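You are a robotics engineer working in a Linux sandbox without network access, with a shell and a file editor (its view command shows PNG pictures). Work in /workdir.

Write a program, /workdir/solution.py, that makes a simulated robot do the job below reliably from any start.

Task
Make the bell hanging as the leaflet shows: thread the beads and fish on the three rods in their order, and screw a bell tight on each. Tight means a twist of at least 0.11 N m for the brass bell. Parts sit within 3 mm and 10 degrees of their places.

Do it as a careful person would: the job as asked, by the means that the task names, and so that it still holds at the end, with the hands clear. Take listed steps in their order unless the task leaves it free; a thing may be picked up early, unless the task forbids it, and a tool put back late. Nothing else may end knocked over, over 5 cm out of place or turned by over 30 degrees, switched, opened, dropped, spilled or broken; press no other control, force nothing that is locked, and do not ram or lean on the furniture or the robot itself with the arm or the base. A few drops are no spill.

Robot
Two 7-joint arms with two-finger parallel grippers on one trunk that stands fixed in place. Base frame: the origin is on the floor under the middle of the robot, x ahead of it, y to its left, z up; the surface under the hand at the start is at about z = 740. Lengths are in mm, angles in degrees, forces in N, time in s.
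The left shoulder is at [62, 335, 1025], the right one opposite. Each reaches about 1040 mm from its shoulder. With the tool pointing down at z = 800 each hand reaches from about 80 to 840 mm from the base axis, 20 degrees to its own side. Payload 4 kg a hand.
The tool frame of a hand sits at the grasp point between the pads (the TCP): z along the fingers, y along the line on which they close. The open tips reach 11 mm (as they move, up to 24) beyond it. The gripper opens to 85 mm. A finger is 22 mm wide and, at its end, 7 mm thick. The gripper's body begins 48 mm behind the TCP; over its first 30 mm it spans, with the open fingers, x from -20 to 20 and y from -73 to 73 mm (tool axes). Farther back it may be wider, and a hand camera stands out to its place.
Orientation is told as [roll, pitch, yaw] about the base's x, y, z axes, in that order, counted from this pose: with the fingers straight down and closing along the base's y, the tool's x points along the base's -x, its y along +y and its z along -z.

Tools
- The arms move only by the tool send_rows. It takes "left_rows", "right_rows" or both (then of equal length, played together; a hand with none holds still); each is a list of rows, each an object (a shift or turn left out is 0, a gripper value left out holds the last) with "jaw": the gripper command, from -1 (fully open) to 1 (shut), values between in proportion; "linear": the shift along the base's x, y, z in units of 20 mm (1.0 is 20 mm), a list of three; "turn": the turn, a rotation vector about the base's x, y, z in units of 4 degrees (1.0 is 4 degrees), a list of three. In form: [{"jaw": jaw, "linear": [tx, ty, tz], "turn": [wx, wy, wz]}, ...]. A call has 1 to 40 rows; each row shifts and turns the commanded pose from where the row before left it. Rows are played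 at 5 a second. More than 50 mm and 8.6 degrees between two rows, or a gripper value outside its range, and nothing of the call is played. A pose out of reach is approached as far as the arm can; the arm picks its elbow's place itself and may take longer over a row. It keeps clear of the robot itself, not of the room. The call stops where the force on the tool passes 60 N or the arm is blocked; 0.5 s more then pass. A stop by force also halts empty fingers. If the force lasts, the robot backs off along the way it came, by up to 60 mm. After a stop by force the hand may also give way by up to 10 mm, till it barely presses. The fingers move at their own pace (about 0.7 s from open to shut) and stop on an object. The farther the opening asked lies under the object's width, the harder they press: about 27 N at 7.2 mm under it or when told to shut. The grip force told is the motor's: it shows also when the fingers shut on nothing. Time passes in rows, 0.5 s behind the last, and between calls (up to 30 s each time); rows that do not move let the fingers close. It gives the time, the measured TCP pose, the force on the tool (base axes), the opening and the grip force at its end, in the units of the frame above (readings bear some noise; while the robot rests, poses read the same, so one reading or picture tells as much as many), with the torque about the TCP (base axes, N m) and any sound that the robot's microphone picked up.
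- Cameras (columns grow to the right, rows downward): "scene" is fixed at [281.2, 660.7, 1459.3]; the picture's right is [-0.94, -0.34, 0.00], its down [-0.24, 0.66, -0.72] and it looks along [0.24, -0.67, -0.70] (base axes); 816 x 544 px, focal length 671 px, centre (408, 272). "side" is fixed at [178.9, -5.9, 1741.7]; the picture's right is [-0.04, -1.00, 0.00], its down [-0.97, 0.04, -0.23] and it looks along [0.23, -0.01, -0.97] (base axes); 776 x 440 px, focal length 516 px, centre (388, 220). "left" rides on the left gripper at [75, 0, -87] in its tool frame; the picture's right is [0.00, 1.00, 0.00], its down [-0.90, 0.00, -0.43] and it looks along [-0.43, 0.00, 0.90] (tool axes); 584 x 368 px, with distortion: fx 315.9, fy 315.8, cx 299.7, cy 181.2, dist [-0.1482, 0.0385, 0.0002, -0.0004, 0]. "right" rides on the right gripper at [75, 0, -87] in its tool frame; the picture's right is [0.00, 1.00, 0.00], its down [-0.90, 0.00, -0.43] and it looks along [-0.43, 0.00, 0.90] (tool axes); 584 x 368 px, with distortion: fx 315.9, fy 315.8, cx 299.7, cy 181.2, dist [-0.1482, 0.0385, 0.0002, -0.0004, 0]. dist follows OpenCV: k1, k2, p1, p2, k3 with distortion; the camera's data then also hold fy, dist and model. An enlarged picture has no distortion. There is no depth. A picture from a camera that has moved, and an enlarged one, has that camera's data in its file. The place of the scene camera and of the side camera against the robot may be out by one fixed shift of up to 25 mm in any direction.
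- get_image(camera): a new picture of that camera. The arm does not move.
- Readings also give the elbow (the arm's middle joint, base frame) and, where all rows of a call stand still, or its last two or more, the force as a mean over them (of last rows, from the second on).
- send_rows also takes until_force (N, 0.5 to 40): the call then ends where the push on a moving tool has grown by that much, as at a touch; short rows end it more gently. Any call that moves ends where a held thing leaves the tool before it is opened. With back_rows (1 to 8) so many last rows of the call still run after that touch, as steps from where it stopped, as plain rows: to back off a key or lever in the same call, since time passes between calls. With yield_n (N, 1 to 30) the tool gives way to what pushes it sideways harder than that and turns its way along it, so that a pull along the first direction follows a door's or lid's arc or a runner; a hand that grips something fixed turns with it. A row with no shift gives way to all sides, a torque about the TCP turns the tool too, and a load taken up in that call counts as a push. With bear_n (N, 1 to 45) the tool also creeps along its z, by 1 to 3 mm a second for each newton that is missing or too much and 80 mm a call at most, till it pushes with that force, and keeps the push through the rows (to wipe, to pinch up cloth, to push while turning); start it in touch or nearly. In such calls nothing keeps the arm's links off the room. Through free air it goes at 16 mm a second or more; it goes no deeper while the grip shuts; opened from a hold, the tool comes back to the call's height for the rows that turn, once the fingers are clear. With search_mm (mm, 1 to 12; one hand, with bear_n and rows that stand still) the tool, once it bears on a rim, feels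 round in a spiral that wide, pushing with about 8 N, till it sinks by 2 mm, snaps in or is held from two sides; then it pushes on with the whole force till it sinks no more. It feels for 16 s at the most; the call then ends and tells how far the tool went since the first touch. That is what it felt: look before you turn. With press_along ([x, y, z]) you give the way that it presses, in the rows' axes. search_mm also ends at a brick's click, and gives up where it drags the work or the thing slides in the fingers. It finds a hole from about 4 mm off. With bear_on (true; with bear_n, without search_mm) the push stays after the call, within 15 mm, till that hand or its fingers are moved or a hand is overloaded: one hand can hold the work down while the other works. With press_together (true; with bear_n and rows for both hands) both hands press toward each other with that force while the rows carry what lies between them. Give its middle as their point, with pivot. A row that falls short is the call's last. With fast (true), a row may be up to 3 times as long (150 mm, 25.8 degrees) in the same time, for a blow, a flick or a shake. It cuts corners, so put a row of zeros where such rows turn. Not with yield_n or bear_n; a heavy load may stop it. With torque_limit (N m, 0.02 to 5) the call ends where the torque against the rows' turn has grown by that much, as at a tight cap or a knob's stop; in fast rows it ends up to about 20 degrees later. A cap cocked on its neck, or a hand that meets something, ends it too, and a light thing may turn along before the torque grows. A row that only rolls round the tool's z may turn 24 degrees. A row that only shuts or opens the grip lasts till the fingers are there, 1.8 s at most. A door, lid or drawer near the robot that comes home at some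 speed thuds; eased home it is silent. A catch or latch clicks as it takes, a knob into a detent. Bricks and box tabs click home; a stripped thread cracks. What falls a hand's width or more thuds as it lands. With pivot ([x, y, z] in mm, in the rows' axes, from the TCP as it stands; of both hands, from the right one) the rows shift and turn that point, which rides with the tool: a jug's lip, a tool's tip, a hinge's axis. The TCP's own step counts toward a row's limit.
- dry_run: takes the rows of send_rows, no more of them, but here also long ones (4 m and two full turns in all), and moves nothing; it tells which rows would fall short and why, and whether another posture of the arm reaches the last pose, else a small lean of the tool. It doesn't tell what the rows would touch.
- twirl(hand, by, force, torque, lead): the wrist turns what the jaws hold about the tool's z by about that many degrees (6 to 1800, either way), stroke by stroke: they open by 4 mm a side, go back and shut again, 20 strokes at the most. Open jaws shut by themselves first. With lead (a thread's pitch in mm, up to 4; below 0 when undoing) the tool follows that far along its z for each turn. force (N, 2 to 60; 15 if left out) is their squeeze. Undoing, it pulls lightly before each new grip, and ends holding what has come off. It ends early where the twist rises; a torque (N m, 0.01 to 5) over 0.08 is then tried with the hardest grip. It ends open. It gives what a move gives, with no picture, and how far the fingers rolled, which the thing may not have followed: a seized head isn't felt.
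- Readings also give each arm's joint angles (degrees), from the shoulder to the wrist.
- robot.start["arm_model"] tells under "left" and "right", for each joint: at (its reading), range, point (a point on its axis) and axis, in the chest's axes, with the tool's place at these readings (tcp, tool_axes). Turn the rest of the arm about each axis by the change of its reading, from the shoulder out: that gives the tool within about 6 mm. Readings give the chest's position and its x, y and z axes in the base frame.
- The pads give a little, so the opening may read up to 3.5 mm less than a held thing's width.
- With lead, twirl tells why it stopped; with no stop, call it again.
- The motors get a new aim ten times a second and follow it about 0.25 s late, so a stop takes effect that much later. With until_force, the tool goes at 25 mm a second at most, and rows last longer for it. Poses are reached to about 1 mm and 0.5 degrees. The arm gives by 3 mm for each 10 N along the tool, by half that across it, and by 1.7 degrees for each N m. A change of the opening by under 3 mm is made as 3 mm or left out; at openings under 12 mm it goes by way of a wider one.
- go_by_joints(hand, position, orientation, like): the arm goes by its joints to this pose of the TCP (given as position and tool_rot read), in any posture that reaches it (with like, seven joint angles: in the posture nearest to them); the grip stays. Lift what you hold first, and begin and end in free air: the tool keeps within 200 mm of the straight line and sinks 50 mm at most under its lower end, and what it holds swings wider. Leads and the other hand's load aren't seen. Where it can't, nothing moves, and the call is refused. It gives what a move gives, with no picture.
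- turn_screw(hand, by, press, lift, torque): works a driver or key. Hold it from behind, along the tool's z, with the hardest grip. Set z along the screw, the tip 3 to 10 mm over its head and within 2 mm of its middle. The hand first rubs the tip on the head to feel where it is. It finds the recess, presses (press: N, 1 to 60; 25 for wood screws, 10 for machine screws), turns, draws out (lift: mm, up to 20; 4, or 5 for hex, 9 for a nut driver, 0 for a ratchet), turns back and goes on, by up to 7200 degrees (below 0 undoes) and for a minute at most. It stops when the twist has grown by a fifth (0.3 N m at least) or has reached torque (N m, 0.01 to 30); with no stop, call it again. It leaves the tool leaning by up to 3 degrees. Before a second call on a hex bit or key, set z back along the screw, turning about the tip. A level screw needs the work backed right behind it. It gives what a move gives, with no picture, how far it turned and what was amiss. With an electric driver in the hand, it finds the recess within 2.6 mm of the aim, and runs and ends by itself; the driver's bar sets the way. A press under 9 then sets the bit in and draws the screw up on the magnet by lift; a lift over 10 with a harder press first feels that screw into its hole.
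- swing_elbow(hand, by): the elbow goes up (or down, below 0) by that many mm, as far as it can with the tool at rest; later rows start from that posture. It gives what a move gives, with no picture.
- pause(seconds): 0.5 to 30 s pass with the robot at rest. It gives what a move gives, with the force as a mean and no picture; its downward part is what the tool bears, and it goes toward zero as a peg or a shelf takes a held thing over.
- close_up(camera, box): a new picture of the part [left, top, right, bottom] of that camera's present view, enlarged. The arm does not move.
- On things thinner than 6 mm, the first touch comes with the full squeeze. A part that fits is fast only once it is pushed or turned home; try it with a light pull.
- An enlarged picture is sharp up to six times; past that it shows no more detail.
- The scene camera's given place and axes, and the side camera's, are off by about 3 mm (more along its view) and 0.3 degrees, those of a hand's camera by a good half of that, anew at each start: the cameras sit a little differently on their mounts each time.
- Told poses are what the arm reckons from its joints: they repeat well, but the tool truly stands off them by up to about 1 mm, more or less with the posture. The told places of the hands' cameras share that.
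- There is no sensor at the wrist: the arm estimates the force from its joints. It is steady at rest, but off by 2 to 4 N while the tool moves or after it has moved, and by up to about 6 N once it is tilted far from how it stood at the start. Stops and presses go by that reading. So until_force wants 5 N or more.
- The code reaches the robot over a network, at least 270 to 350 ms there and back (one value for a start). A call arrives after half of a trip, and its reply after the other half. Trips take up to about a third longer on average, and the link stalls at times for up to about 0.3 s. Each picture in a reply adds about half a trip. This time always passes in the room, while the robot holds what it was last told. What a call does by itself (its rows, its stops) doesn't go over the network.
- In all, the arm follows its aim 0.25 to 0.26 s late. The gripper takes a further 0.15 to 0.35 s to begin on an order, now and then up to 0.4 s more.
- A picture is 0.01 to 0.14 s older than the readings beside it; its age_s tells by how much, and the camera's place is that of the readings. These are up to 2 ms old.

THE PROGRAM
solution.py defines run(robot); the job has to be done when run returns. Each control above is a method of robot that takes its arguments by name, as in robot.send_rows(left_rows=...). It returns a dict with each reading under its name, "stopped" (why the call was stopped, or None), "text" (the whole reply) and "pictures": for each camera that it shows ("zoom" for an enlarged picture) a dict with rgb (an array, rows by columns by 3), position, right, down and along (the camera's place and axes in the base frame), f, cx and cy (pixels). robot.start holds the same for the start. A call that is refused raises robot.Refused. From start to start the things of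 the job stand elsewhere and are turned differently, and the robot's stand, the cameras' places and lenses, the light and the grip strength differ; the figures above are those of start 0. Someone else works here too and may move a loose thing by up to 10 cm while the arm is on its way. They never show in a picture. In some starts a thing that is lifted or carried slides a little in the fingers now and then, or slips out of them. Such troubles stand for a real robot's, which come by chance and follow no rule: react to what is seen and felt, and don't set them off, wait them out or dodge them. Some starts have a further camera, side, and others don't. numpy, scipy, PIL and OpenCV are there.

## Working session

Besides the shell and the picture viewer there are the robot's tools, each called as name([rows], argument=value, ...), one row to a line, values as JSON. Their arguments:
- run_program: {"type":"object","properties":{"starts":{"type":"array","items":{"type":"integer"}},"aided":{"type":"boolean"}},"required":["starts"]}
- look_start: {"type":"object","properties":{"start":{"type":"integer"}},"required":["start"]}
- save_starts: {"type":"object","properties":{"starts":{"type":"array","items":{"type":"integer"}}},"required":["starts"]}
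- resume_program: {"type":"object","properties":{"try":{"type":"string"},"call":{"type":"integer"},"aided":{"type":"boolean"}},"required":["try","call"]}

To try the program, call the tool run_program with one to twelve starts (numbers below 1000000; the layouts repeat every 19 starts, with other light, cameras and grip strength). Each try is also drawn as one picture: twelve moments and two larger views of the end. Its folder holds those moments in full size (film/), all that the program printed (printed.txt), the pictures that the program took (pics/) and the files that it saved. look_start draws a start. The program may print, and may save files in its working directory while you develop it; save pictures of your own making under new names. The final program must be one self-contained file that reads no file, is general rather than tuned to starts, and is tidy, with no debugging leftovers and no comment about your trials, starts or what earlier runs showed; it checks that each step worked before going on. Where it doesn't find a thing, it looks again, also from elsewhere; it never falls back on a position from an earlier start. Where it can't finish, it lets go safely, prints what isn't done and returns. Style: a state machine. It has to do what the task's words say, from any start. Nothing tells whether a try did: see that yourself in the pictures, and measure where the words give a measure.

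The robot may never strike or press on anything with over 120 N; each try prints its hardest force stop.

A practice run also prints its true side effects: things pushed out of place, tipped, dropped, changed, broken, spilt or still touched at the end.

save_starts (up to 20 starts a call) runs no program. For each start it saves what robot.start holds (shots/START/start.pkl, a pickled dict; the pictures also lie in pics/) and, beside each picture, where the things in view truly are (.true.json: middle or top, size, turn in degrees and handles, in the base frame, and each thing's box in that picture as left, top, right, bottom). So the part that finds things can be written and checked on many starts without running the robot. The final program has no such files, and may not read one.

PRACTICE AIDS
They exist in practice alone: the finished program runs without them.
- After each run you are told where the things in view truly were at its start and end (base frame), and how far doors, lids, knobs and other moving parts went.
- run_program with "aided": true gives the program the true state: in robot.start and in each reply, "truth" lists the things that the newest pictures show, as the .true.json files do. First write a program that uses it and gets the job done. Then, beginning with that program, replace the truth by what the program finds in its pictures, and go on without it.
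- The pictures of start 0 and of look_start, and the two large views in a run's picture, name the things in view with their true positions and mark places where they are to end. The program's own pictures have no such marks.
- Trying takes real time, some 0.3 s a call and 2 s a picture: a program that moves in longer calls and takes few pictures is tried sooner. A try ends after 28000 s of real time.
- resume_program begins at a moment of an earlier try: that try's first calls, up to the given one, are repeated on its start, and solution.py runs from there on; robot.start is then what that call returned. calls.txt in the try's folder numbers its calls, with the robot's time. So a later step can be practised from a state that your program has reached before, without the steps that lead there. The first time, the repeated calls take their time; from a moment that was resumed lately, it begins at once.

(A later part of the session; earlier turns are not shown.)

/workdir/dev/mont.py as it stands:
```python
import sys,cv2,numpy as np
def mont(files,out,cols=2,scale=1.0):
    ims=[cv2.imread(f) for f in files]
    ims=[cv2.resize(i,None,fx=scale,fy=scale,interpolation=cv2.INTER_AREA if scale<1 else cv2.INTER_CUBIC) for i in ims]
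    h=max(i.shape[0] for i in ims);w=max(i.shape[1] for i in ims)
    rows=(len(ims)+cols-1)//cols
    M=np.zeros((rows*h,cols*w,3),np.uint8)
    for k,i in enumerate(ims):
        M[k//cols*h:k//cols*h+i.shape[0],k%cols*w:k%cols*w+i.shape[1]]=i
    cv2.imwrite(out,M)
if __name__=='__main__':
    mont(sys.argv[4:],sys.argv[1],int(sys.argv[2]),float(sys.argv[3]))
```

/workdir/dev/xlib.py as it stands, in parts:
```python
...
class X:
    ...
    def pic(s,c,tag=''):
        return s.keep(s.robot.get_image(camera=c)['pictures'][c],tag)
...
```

run_program(starts=[3,16], aided=true)

```text
start 3: the program ran to its end; ended at 129 s after 69 calls; force stops 0; side effects: none; picture: runs/004_start3/film.png
truly, at the start (base frame, mm): red barrel bead middle [301.0, -174.0, 756.0], turned 10.0 degrees; green fish middle [504.0, 282.0, 762.0], turned -124.0 degrees; yellow barrel bead middle [337.0, 36.0, 756.0], turned -72.0 degrees; yellow barrel bead middle [424.0, -182.0, 756.0], turned 28.0 degrees; orange fish middle [325.0, 376.0, 747.0], turned -20.0 degrees; white barrel bead middle [368.0, -134.0, 756.0], turned 103.0 degrees; blue fish middle [316.0, 190.0, 772.0], turned -164.0 degrees; red barrel bead middle [377.0, 388.0, 748.0], turned 156.0 degrees; red barrel bead middle [267.0, -215.0, 756.0], turned -109.0 degrees; green fish middle [535.0, -6.0, 762.0], turned -147.0 degrees; yellow barrel bead middle [554.0, 138.0, 756.0], turned 135.0 degrees; brass bell middle [335.0, -241.0, 768.0], turned -118.0 degrees; brass bell middle [425.0, -230.0, 764.0], turned -177.0 degrees; brass bell middle [343.0, -58.0, 768.0], turned -171.0 degrees; bell peg strip middle [415.0, -280.0, 757.0], turned -90.0 degrees; hanging bar middle [450.0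, 10.0, 825.0], turned -90.0 degrees
truly, at the end (base frame, mm): red barrel bead middle [301.0, -174.0, 756.0], turned 10.0 degrees; green fish middle [504.0, 282.0, 762.0], turned -124.0 degrees; yellow barrel bead middle [337.0, 36.0, 756.0], turned -72.0 degrees; yellow barrel bead middle [424.0, -182.0, 756.0], turned 28.0 degrees; orange fish middle [325.0, 376.0, 747.0], turned -20.0 degrees; white barrel bead middle [368.0, -134.0, 756.0], turned 103.0 degrees; blue fish middle [316.0, 190.0, 772.0], turned -164.0 degrees; red barrel bead middle [377.0, 388.0, 748.0], turned 156.0 degrees; red barrel bead middle [267.0, -215.0, 756.0], turned -109.0 degrees; green fish middle [535.0, -6.0, 762.0], turned -147.0 degrees; yellow barrel bead middle [554.0, 138.0, 756.0], turned 135.0 degrees; brass bell middle [335.0, -241.0, 768.0], turned -118.0 degrees; brass bell middle [425.0, -230.0, 764.0], turned -177.0 degrees; brass bell middle [343.0, -58.0, 768.0], turned -171.0 degrees; hanging bar middle [450.0, 10.0, 825.0], turned -90.0 degrees; bar holder middle [450.0, 10.0, 758.0], turned -90.0 degrees
.0] T [0.29, -0.03, 0.16] gap 85.1 0.1 q [-45.2, 17.5, -88.1, 144.9, 61.6, 34.6, -93.0] stop None
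 ->[ 389.2 -241.   877.9] t 97.3 [389.7, -240.7, 877.5] [-0.1, -15.1, -179.7] F [0.1, -0.5, -0.9] T [0.01, 0.09, -0.11] gap 85.1 0.1 q [-30.0, 51.5, -73.3, 105.3, 40.4, 75.2, -57.4] stop None
 ->[ 335. -241. 1000.] t 99.4 [334.2, -241.1, 1000.5] [0.0, 0.3, -179.9] F [1.0, 0.1, -1.6] T [0.16, 0.2, -0.01] gap 85.1 0.1 q [-52.1, 31.0, -100.1, 113.6, 32.0, 74.7, -58.7] stop None
 ->[ 335. -241. 1000.] t 102.7 [336.4, -241.5, 1000.7] [-0.1, 0.0, -90.0] F [0.4, 0.7, -1.5] T [0.05, 0.14, 0.02] gap 85.1 0.1 q [-38.5, 54.7, -116.3, 113.2, 47.3, 96.0, 4.5] stop None
 ->[ 335.  -186.8  877.9] t 104.3 [334.5, -185.9, 877.7] [0.2, -15.5, -90.1] F [-1.3, 0.2, 0.8] T [0.19, -0.17, 0.02] gap 85.1 0.0 q [-9.5, 57.0, -87.4, 117.1, 57.7, 88.8, -12.1] stop None
 ->[ 335. -241. 1000.] t 108.0 [335.0, -241.3, 999.9] [-0.2, 0.4, 179.7] F [-0.7, 0.3, 0.2] T [0.01, -0.03, 0.0] gap 85.1 0.0 q [-51.7, 32.4, -100.9, 113.7, 33.1, 75.3, -60.6] stop None
 ->[ 400 -330 1050] t 109.6 [399.8, -330.6, 1050.6] [-0.2, 0.0, 179.9] F [0.5, 0.4, -1.1] T [0.04, 0.04, -0.06] gap 85.1 0.0 q [-59.0, 38.9, -101.3, 99.0, 38.0, 89.9, -45.5] stop None
 ->[ 400 -330 1050] t 112.8 [399.8, -329.8, 1050.3] [0.3, 0.2, -89.4] F [-0.7, 0.0, -1.7] T [0.09, -0.05, 0.03] gap 85.1 0.1 q [-52.6, 51.6, -113.2, 99.3, 47.5, 101.5, 31.1] stop None
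 ->[ 400 -330 1050] t 116.1 [399.6, -328.7, 1049.7] [0.2, 0.0, -0.4] F [0.2, -0.6, -0.9] T [0.14, 0.05, -0.02] gap 85.1 0.1 q [-52.9, 50.5, -112.0, 99.1, 46.6, 100.5, 121.2] stop None
 ->[ 300.   10. 1000.] t 118.7 [299.4, 9.6, 1000.0] [-0.4, -0.1, -0.1] F [-0.1, -1.0, -0.9] T [0.35, -0.03, 0.05] gap 85.1 0.0 q [8.7, 41.6, -82.8, 93.0, 41.6, 83.4, 84.6] stop None
 ->[327.1  10.  919.2] t 120.5 [327.3, 10.2, 920.2] [0.3, -40.0, 0.1] F [-0.6, -0.3, -1.0] T [0.02, -0.13, 0.02] gap 85.1 0.0 q [40.3, 34.0, -53.6, 120.4, 76.2, 71.1, 40.9] stop None
 ->[413.7  10.  940.2] t 124.0 [413.9, 9.2, 939.4] [-0.2, -35.0, 0.1] F [-0.7, -0.2, -1.6] T [0.15, -0.17, 0.01] gap 85.1 0.2 q [24.9, 33.4, -54.4, 111.1, 73.3, 63.9, 62.6] stop None
 ->[ 450.   10. 1000.] t 126.3 [449.1, 10.8, 1000.8] [0.0, -0.1, 0.2] F [-0.9, -0.8, -1.2] T [0.18, -0.1, -0.18] gap 85.1 0.2 q [9.4, 46.4, -68.8, 72.5, 42.6, 87.5, 107.9] stop None
 ->[480.2  10.  988.8] t 128.1 [480.6, 10.2, 988.4] [0.0, 25.8, 0.1] F [1.0, -0.3, -0.4] T [0.26, 0.21, -0.15] gap 85.1 0.0 q [16.6, 63.5, -66.3, 37.2, 34.3, 113.5, 123.6] stop None

start 16: the program ran to its end; ended at 114 s after 55 calls; force stops 0; side effects: none; picture: runs/004_start16/film.png
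truly, at the start (base frame, mm): red barrel bead middle [333.0, -179.0, 756.0], turned -65.0 degrees; green fish middle [566.0, 260.0, 762.0], turned -162.0 degrees; yellow barrel bead middle [339.0, 278.0, 756.0], turned -117.0 degrees; yellow barrel bead middle [376.0, -179.0, 756.0], turned 83.0 degrees; orange fish middle [563.0, 71.0, 762.0], turned -145.0 degrees; white barrel bead middle [400.0, -136.0, 756.0], turned -15.0 degrees; blue fish middle [343.0, 92.0, 762.0], turned -146.0 degrees; red barrel bead middle [568.0, 374.0, 750.0], turned -14.0 degrees; red barrel bead middle [276.0, -232.0, 756.0], turned -12.0 degrees; green fish middle [335.0, 3.0, 762.0], turned 132.0 degrees; yellow barrel bead middle [534.0, -3.0, 756.0], turned -61.0 degrees; brass bell middle [325.0, -275.0, 778.0], turned 35.0 degrees; brass bell middle [415.0, -280.0, 778.0], turned -90.0 degrees; brass bell middle [348.0, -84.0, 768.0], turned -112.0 degrees; hanging bar middle [450.0, 10.0, 825.0], turned -90.0 degrees; bell hanging leaflet middle [741.0, 20.0, 873.0], turned -82.0 degrees
truly, at the end (base frame, mm): red barrel bead middle [333.0, -179.0, 756.0], turned -65.0 degrees; green fish middle [566.0, 260.0, 762.0], turned -162.0 degrees; yellow barrel bead middle [339.0, 278.0, 756.0], turned -117.0 degrees; yellow barrel bead middle [376.0, -179.0, 756.0], turned 83.0 degrees; orange fish middle [563.0, 71.0, 762.0], turned -145.0 degrees; white barrel bead middle [400.0, -136.0, 756.0], turned -15.0 degrees; blue fish middle [343.0, 92.0, 762.0], turned -146.0 degrees; red barrel bead middle [568.0, 374.0, 750.0], turned -14.0 degrees; red barrel bead middle [276.0, -232.0, 756.0], turned -12.0 degrees; green fish middle [335.0, 3.0, 762.0], turned 132.0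 degrees; yellow barrel bead middle [534.0, -3.0, 756.0], turned -61.0 degrees; brass bell middle [325.0, -275.0, 778.0], turned 35.0 degrees; brass bell middle [415.0, -280.0, 778.0], turned -90.0 degrees; brass bell middle [348.0, -84.0, 768.0], turned -112.0 degrees; hanging bar middle [450.0, 10.0, 825.0], turned -90.0 degrees; bar holder middle [450.0, 10.0, 758.0], turned -90.0 degrees
-0.7, -0.6, -0.1] T [0.05, -0.13, 0.06] gap 85.1 0.0 q [-66.2, -17.9, -65.2, 144.9, -35.4, 28.7, 29.1] stop None
 ->[ 379.2 -275.   887.9] t 79.8 [379.1, -273.4, 887.5] [-0.1, -15.1, 179.8] F [0.5, 0.1, -0.7] T [-0.08, 0.09, 0.02] gap 85.1 0.1 q [-133.0, -39.8, -114.8, 107.8, -32.8, 73.2, 31.9] stop None
 ->[ 325. -275. 1000.] t 82.2 [324.8, -276.4, 999.9] [0.0, 0.3, 179.8] F [-0.5, 0.0, -0.1] T [-0.04, -0.11, -0.03] gap 85.1 0.0 q [-84.2, -14.2, -78.4, 116.1, -15.1, 67.3, 11.8] stop None
 ->[ 325. -275. 1000.] t 85.5 [325.4, -275.2, 1000.1] [0.0, -0.1, -89.6] F [0.7, -0.6, 0.5] T [0.02, -0.01, -0.07] gap 85.1 0.0 q [-63.9, -0.9, -72.8, 115.8, -0.8, 64.4, 81.9] stop None
 ->[ 325.  -220.8  887.9] t 87.7 [324.3, -220.6, 888.2] [0.2, -15.2, -90.1] F [0.4, -1.4, 0.6] T [0.14, 0.12, -0.15] gap 85.1 0.1 q [-4.6, 26.7, -53.6, 121.6, 36.9, 60.2, 18.0] stop None
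 ->[ 325. -275. 1000.] t 91.7 [325.6, -274.2, 999.8] [-0.1, 0.2, 179.8] F [0.5, -0.2, 0.9] T [-0.08, 0.03, 0.02] gap 85.1 0.1 q [-28.9, -1.0, -39.1, 116.4, -0.8, 64.2, -10.1] stop None
 ->[ 400 -330 1050] t 93.2 [400.1, -331.0, 1050.3] [-0.2, 0.1, 179.8] F [0.6, 0.0, -0.2] T [-0.13, -0.03, 0.08] gap 85.1 0.0 q [-31.3, 7.1, -34.5, 99.6, 3.9, 74.5, -4.2] stop None
 ->[ 400 -330 1050] t 96.4 [400.8, -328.6, 1049.7] [0.1, -0.2, -89.7] F [0.2, -0.6, 0.0] T [-0.07, 0.03, 0.05] gap 85.1 0.2 q [-41.7, 9.0, -48.1, 99.3, 7.1, 74.7, 82.4] stop None
 ->[ 400 -330 1050] t 99.7 [399.3, -330.1, 1050.1] [0.2, 0.2, -0.1] F [0.1, 0.9, -0.2] T [-0.07, -0.13, -0.09] gap 85.1 0.1 q [-56.5, 14.6, -69.1, 99.0, 13.8, 76.2, 164.5] stop None
 ->[ 300.   10. 1000.] t 103.1 [300.6, 9.5, 999.9] [-0.2, -0.2, 0.2] F [-0.4, -0.1, -0.3] T [0.08, -0.13, -0.24] gap 85.1 0.0 q [15.7, 27.8, -58.6, 93.3, 24.9, 73.0, 101.4] stop None
 ->[327.1  10.  919.2] t 105.1 [326.9, 9.7, 919.9] [0.1, -39.9, 0.1] F [0.2, 0.9, 2.2] T [-0.21, -0.05, 0.03] gap 85.1 0.1 q [57.9, 25.6, -27.0, 120.9, 68.8, 56.0, 46.7] stop None
 ->[413.7  10.  940.2] t 108.7 [415.1, 10.3, 940.2] [0.0, -34.9, -0.2] F [0.8, -0.7, 2.0] T [-0.12, 0.08, 0.12] gap 85.1 0.0 q [42.6, 25.0, -26.5, 111.3, 62.2, 49.4, 70.1] stop None
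 ->[ 450.   10. 1000.] t 111.2 [448.4, 10.3, 1000.1] [0.3, -0.2, 0.1] F [1.3, -1.2, -0.5] T [0.08, -0.03, 0.06] gap 85.1 0.1 q [16.6, 37.3, -46.0, 73.4, 26.3, 79.5, 119.1] stop None
 ->[480.2  10.  988.8] t 112.8 [480.5, 9.7, 989.1] [-0.2, 25.4, -0.2] F [0.9, 0.8, 0.7] T [-0.1, 0.04, 0.06] gap 85.1 0.1 q [19.6, 58.3, -45.4, 38.0, 18.3, 110.1, 130.4] stop None
```

```bash
cd /workdir; python3 dev/mont.py view/a.png 3 1 runs/004_start3/pics/*zoom.png; python3 dev/mont.py view/b.png 3 1 runs/004_start16/pics/*zoom.png; grep -v "stop None" runs/004_start3/printed.txt | cut -c1-600; grep home runs/004_start*/printed.txt
```

```text
<class 'list'>
[{'name': 'red barrel bead', 'centre': [301.0, -174.0, 756.0], 'size': [22.0, 22.0, 17.0], 'yaw': 10.0, 'tilt': 0, 'foot_top_z': [748.0, 765.0]}, {'name': 'green fish', 'centre': [504.0, 282.0, 762.0], 'size': [57.0, 14.0, 29.0], 'yaw': -124.0, 'tilt': 0, 'foot_top_z': [748.0, 777.0]}, {'name': 'yellow barrel bead', 'centre': [337.0, 36.0, 756.0], 'size': [22.0, 22.0, 17.0], 'yaw': -72.0, 'tilt': 0, 'foot_top_z': [748.0, 765.0]}, {'name': 'yellow barrel bead', 'centre': [424.0, -182.0, 756.0], 'size': [22.0, 22.0, 17.0], 'yaw': 28.0, 'tilt': 0, 'foot_top_z': [748.0, 765.0]}, {'name': 'orange f
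runs/004_start16/printed.txt:home t 8.3 [400.2, 330.2, 1050.0] [0.2, 0.2, 180.0] F [-2.2, 1.6, 1.4] T [-0.16, -0.21, -0.11] gap 85.1 0.0 q [-26.0, 6.5, -28.5, 99.8, 3.0, 74.3, -3.1] stop None
runs/004_start16/printed.txt:home t 16.8 [400.1, -330.1, 1049.8] [-0.1, -0.2, 179.9] F [0.7, -0.3, -1.6] T [-0.01, 0.04, -0.01] gap 85.1 0.0 q [-25.3, 6.7, -28.0, 99.6, 3.1, 74.7, -3.4] stop None
runs/004_start3/printed.txt:home t 8.2 [399.8, 329.8, 1050.0] [0.0, 0.3, 180.0] F [2.5, 1.3, 2.3] T [-0.03, 0.49, 0.02] gap 85.1 0.0 q [-24.9, 6.2, -27.4, 100.0, 3.0, 74.2, -3.2] stop None
runs/004_start3/printed.txt:home t 16.2 [400.1, -329.9, 1050.3] [0.1, -0.2, -180.0] F [-0.3, -0.4, -1.4] T [0.0, 0.03, -0.12] gap 85.1 0.0 q [-27.0, 6.9, -30.2, 99.4, 3.6, 74.8, -4.0] stop None
```

View /workdir/view/a.png

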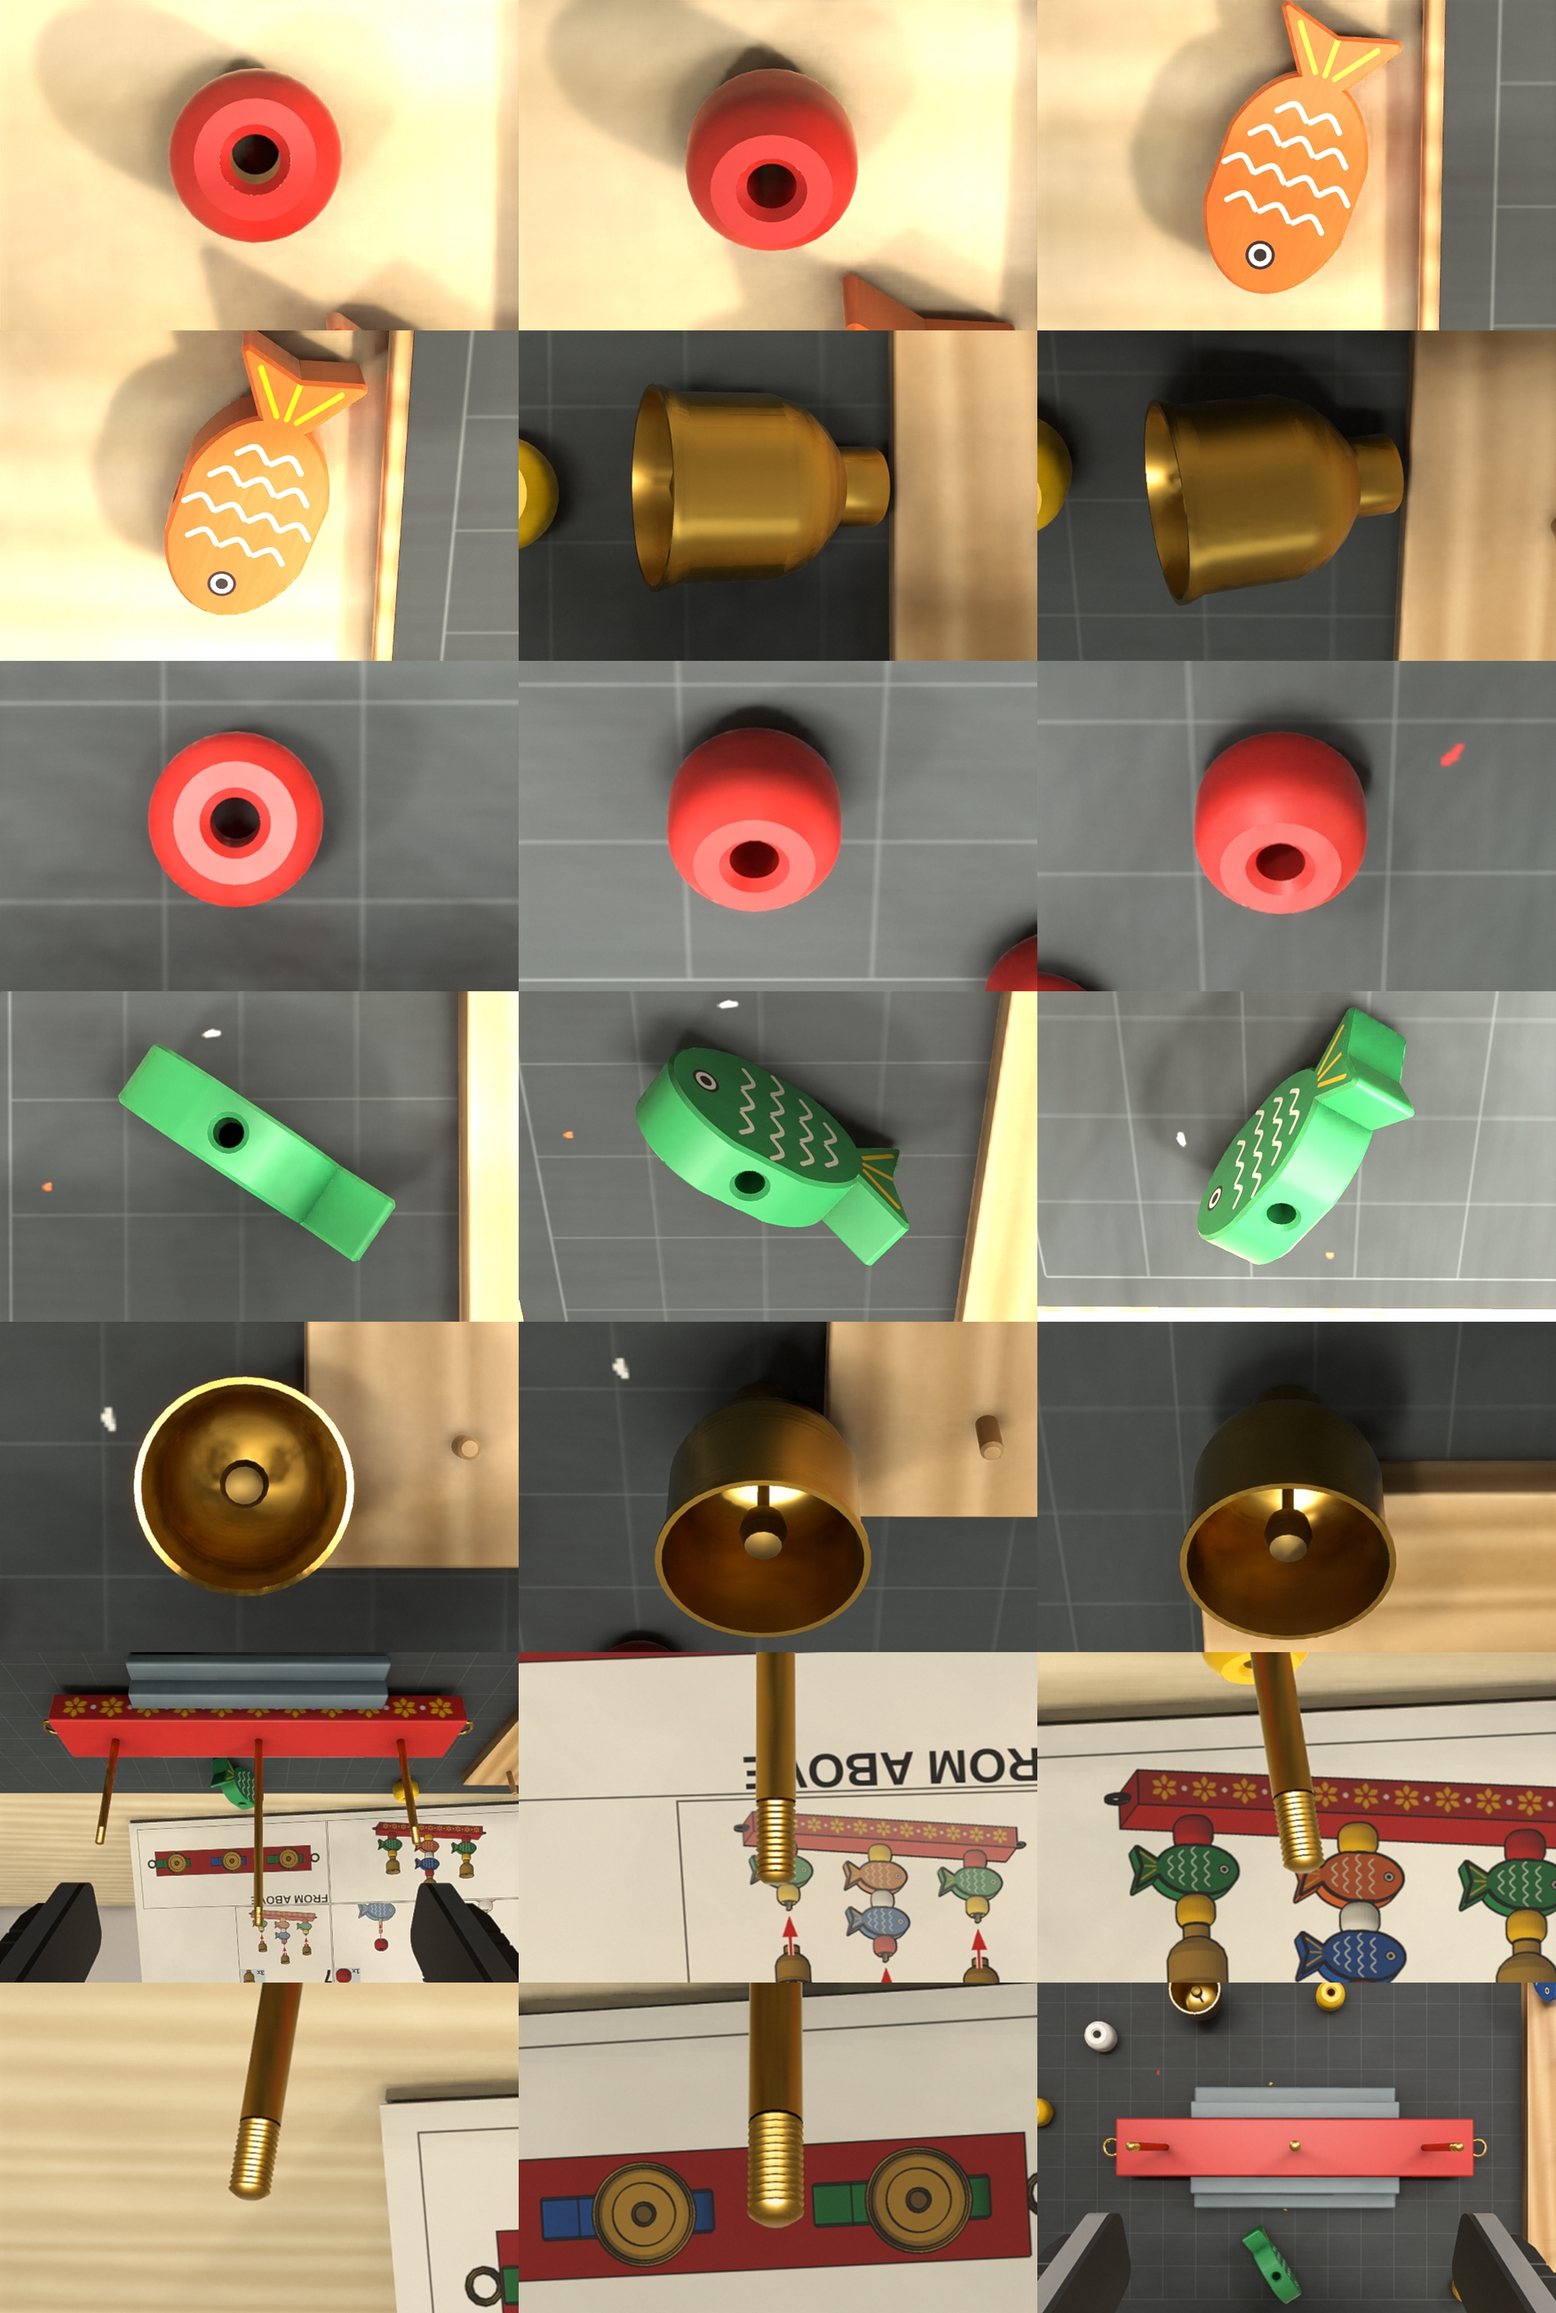

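View /workdir/view/b.png

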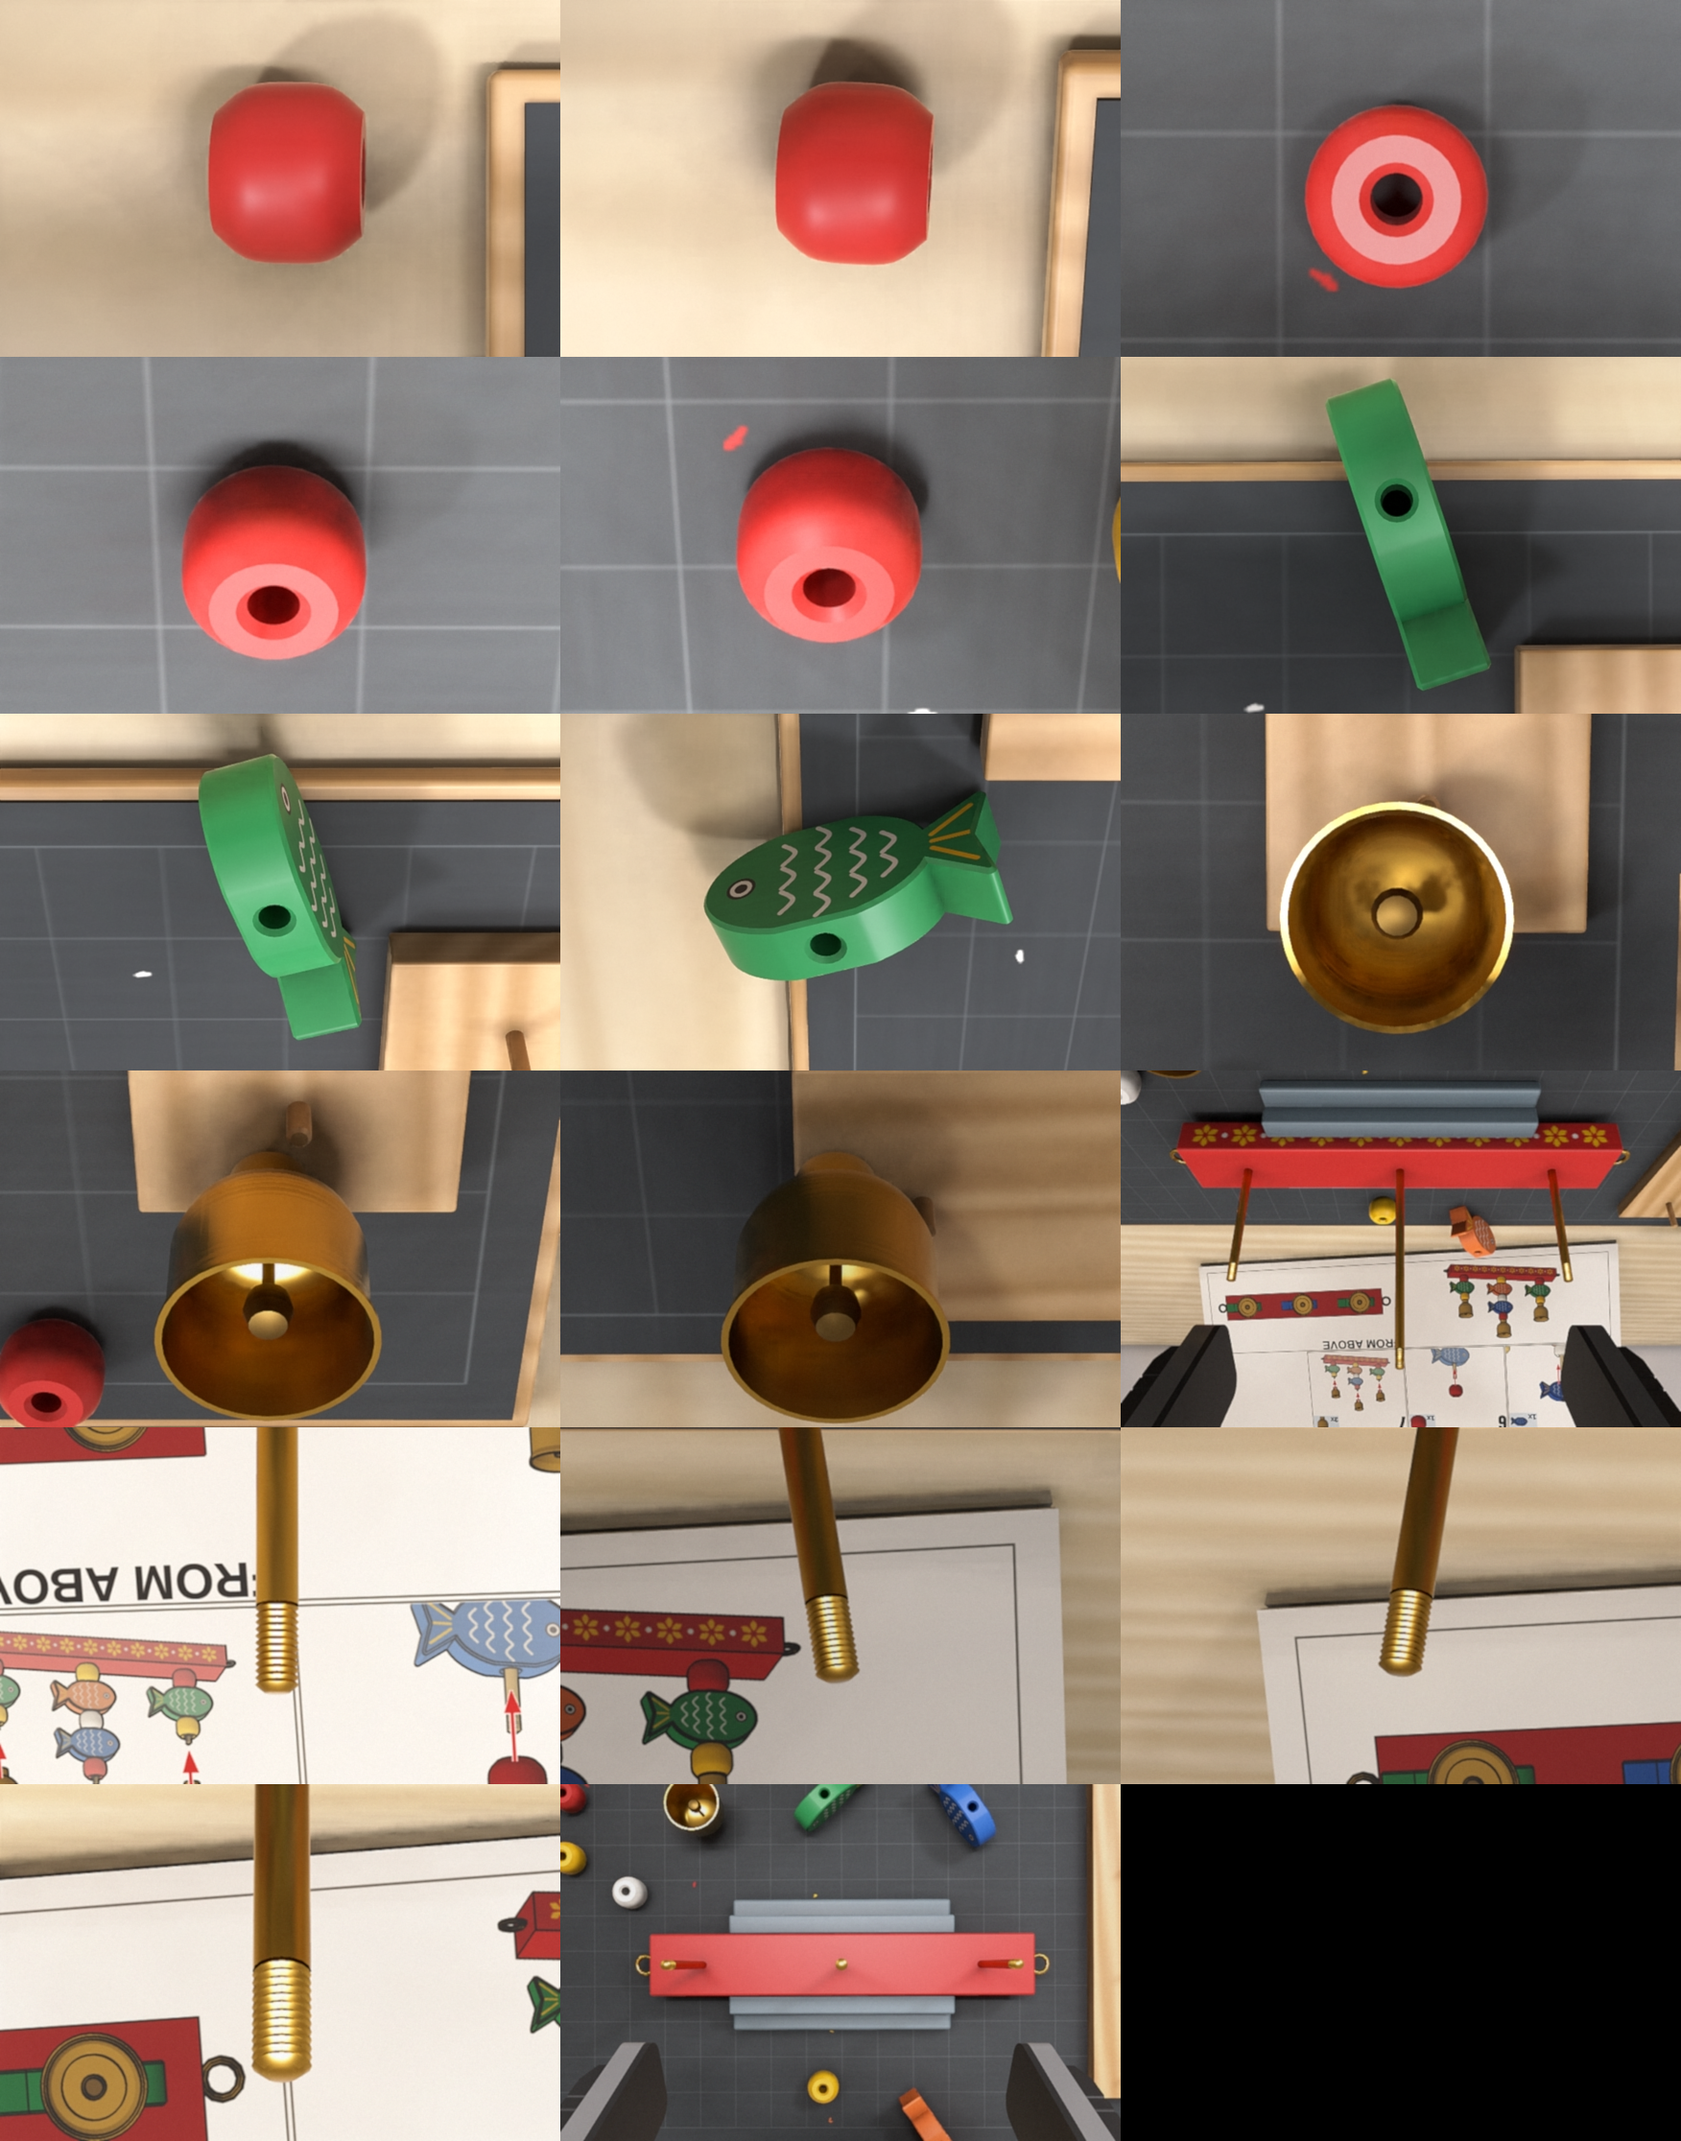

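```bash
cd /workdir; cat > dev/rect.py <<'E'
import pickle,numpy as np,cv2,json
def rect(pic,O,ex,ey,w,h,s):
    X,Y=np.meshgrid(np.arange(-w*s,w*s+1)/s,np.arange(-h*s,h*s+1)/s)
    P=np.array(O)+X[...,None]*np.array(ex)+Y[...,None]*np.array(ey)
    q=(P-pic['position'])@np.array([pic['right'],pic['down'],pic['along']]).T
    u=(q[...,0]/q[...,2]*pic['f']+pic['cx']-.5).astype('f4');v=(q[...,1]/q[...,2]*pic['f']+pic['cy']-.5).astype('f4')
    im=cv2.remap(pic['rgb'][...,::-1].copy(),u,v,cv2.INTER_CUBIC)
    st=5 if w<60 else 10
    for k in range(-(w//st)*st,w+1,st):
        cv2.line(im,((k+w)*s,0),((k+w)*s,2*h*s),(255,255,0),1); cv2.putText(im,str(k),((k+w)*s+2,12),0,.4,(255,255,255))
    for k in range(-(h//st)*st,h+1,st):
        cv2.line(im,(0,(k+h)*s),(2*w*s,(k+h)*s),(255,255,0),1); cv2.putText(im,str(k),(2,(k+h)*s-2),0,.4,(255,255,255))
    return im
E
python3 - <<'E'
import sys;sys.path.insert(0,'dev')
from rect import *
from mont import mont
A=pickle.load(open('runs/004_start3/log.pkl','rb'));B=pickle.load(open('runs/004_start16/log.pkl','rb'))
for i,p in enumerate(A): print(i,p['tag'][:150],p['f'],p['position'])
a=np.radians(-20+90)
for k,an in enumerate([-20]):
  a=np.radians(an)
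  cv2.imwrite('view/r0.png',rect(A[2],[325,376,753.3],[np.cos(a),np.sin(a),0],[np.sin(a),-np.cos(a),0],34,20,14))
a=np.radians(-177+90)
cv2.imwrite('view/r1.png',rect(A[4],[425,-230,764],[0,np.sin(np.radians(72)),np.cos(np.radians(72))],[1,0,0],34,20,14))
cv2.imwrite('view/r2.png',rect(B[0],[568,374,750.5],[0,1,-.1],[1,0,0],17,15,28))
cv2.imwrite('view/r3.png',rect(B[2],[333,-179,765],[0,1,0],[1,0,0],17,15,28))
cv2.imwrite('view/r4.png',rect(A[18],[450,10,885],[0,0,1],[0,1,0],17,10,28) if len(A)>18 else 0)
cv2.imwrite('view/r5.png',rect(A[20],[450,10,777],[0,1,0],[1,0,0],150,60,3))
mont([f'view/r{i}.png' for i in range(6)],'view/a.png',2,1)
E
```

```text
0 {"name": "red barrel bead", "centre": [377.0, 388.0, 748.0], "size": [22.0, 22.0, 17.0], "yaw": 156.0, "tilt": 180, "foot_top_z": [740.0, 757.0]} 2109.4 [394.3 387.9 979.1]
1 {"name": "red barrel bead", "centre": [377.0, 388.0, 748.0], "size": [22.0, 22.0, 17.0], "yaw": 156.0, "tilt": 180, "foot_top_z": [740.0, 757.0]} 1816.0 [463.4 386.8 928.9]
2 {"name": "orange fish", "centre": [325.0, 376.0, 747.0], "size": [57.0, 14.0, 29.0], "yaw": -20.0, "tilt": 90, "foot_top_z": [740.0, 754.0]} 1403.1 [ 355.   375.6 1002.2]
3 {"name": "orange fish", "centre": [325.0, 376.0, 747.0], "size": [57.0, 14.0, 29.0], "yaw": -20.0, "tilt": 90, "foot_top_z": [740.0, 754.0]} 1101.9 [410.8 376.4 928.8]
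4 {"name": "brass bell", "centre": [425.0, -230.0, 764.0], "size": [34.0, 34.0, 40.0], "yaw": -177.0, "tilt": 72, "foot_top_z": [739.0, 788.0]} 1304.0 [ 425.3 -230.9  963.1]
5 {"name": "brass bell", "centre": [425.0, -230.0, 764.0], "size": [34.0, 34.0, 40.0], "yaw": -177.0, "tilt": 72, "foot_top_z": [739.0, 788.0]} 1304.0 [ 510.3 -231.   943.8]
6 {"name": "red barrel bead", "centre": [301.0, -174.0, 756.0], "size": [22.0, 22.0, 17.0], "yaw": 10.0, "tilt": 0, "foot_top_z": [748.0, 765.0]} 2086.4 [ 316.4 -175.6  982.1]
7 {"name": "red barrel bead", "centre": [301.0, -174.0, 756.0], "size": [22.0, 22.0, 17.0], "yaw": 10.0, "tilt": 0, "foot_top_z": [748.0, 765.0]} 2114.0 [ 450.7 -174.6  929.6]
8 {"name": "red barrel bead", "centre": [301.0, -174.0, 756.0], "size": [22.0, 22.0, 17.0], "yaw": 10.0, "tilt": 0, "foot_top_z": [748.0, 765.0]} 2088.7 [301.1 -25.8 930.3]
9 {"name": "green fish", "centre": [504.0, 282.0, 762.0], "size": [57.0, 14.0, 29.0], "yaw": -124.0, "tilt": 0, "foot_top_z": [748.0, 777.0]} 1101.9 [504.1 282.3 963.2]
10 {"name": "green fish", "centre": [504.0, 282.0, 762.0], "size": [57.0, 14.0, 29.0], "yaw": -124.0, "tilt": 0, "foot_top_z": [748.0, 777.0]} 1267.0 [652.7 281.5 938.5]
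11 {"name": "green fish", "centre": [504.0, 282.0, 762.0], "size": [57.0, 14.0, 29.0], "yaw": -124.0, "tilt": 0, "foot_top_z": [748.0, 777.0]} 1267.0 [503.9 131.6 937.6]
12 {"name": "brass bell", "centre": [335.0, -241.0, 768.0], "size": [34.0, 34.0, 40.0], "yaw": -118.0, "tilt": 0, "foot_top_z": [748.0, 788.0]} 1498.4 [ 354.1 -242.2  997.7]
13 {"name": "brass bell", "centre": [335.0, -241.0, 768.0], "size": [34.0, 34.0, 40.0], "yaw": -118.0, "tilt": 0, "foot_top_z": [748.0, 788.0]} 1500.8 [ 484.3 -241.7  942.4]
14 {"name": "brass bell", "centre": [335.0, -241.0, 768.0], "size": [34.0, 34.0, 40.0], "yaw": -118.0, "tilt": 0, "foot_top_z": [748.0, 788.0]} 1500.8 [334.2 -92.2 941.5]
15 bar 498.3 [213.2   8.  938.5]
16 tipm 2124.0 [213.3   8.  938.5]
17 tipl 2232.0 [213.3   8.  938.5]
18 tipr 2229.4 [213.3   8.  938.4]
19 tipm 2064.0 [302.    7.9 968.5]
20 bar 518.6 [ 450.2    8.8 1099.3]
```

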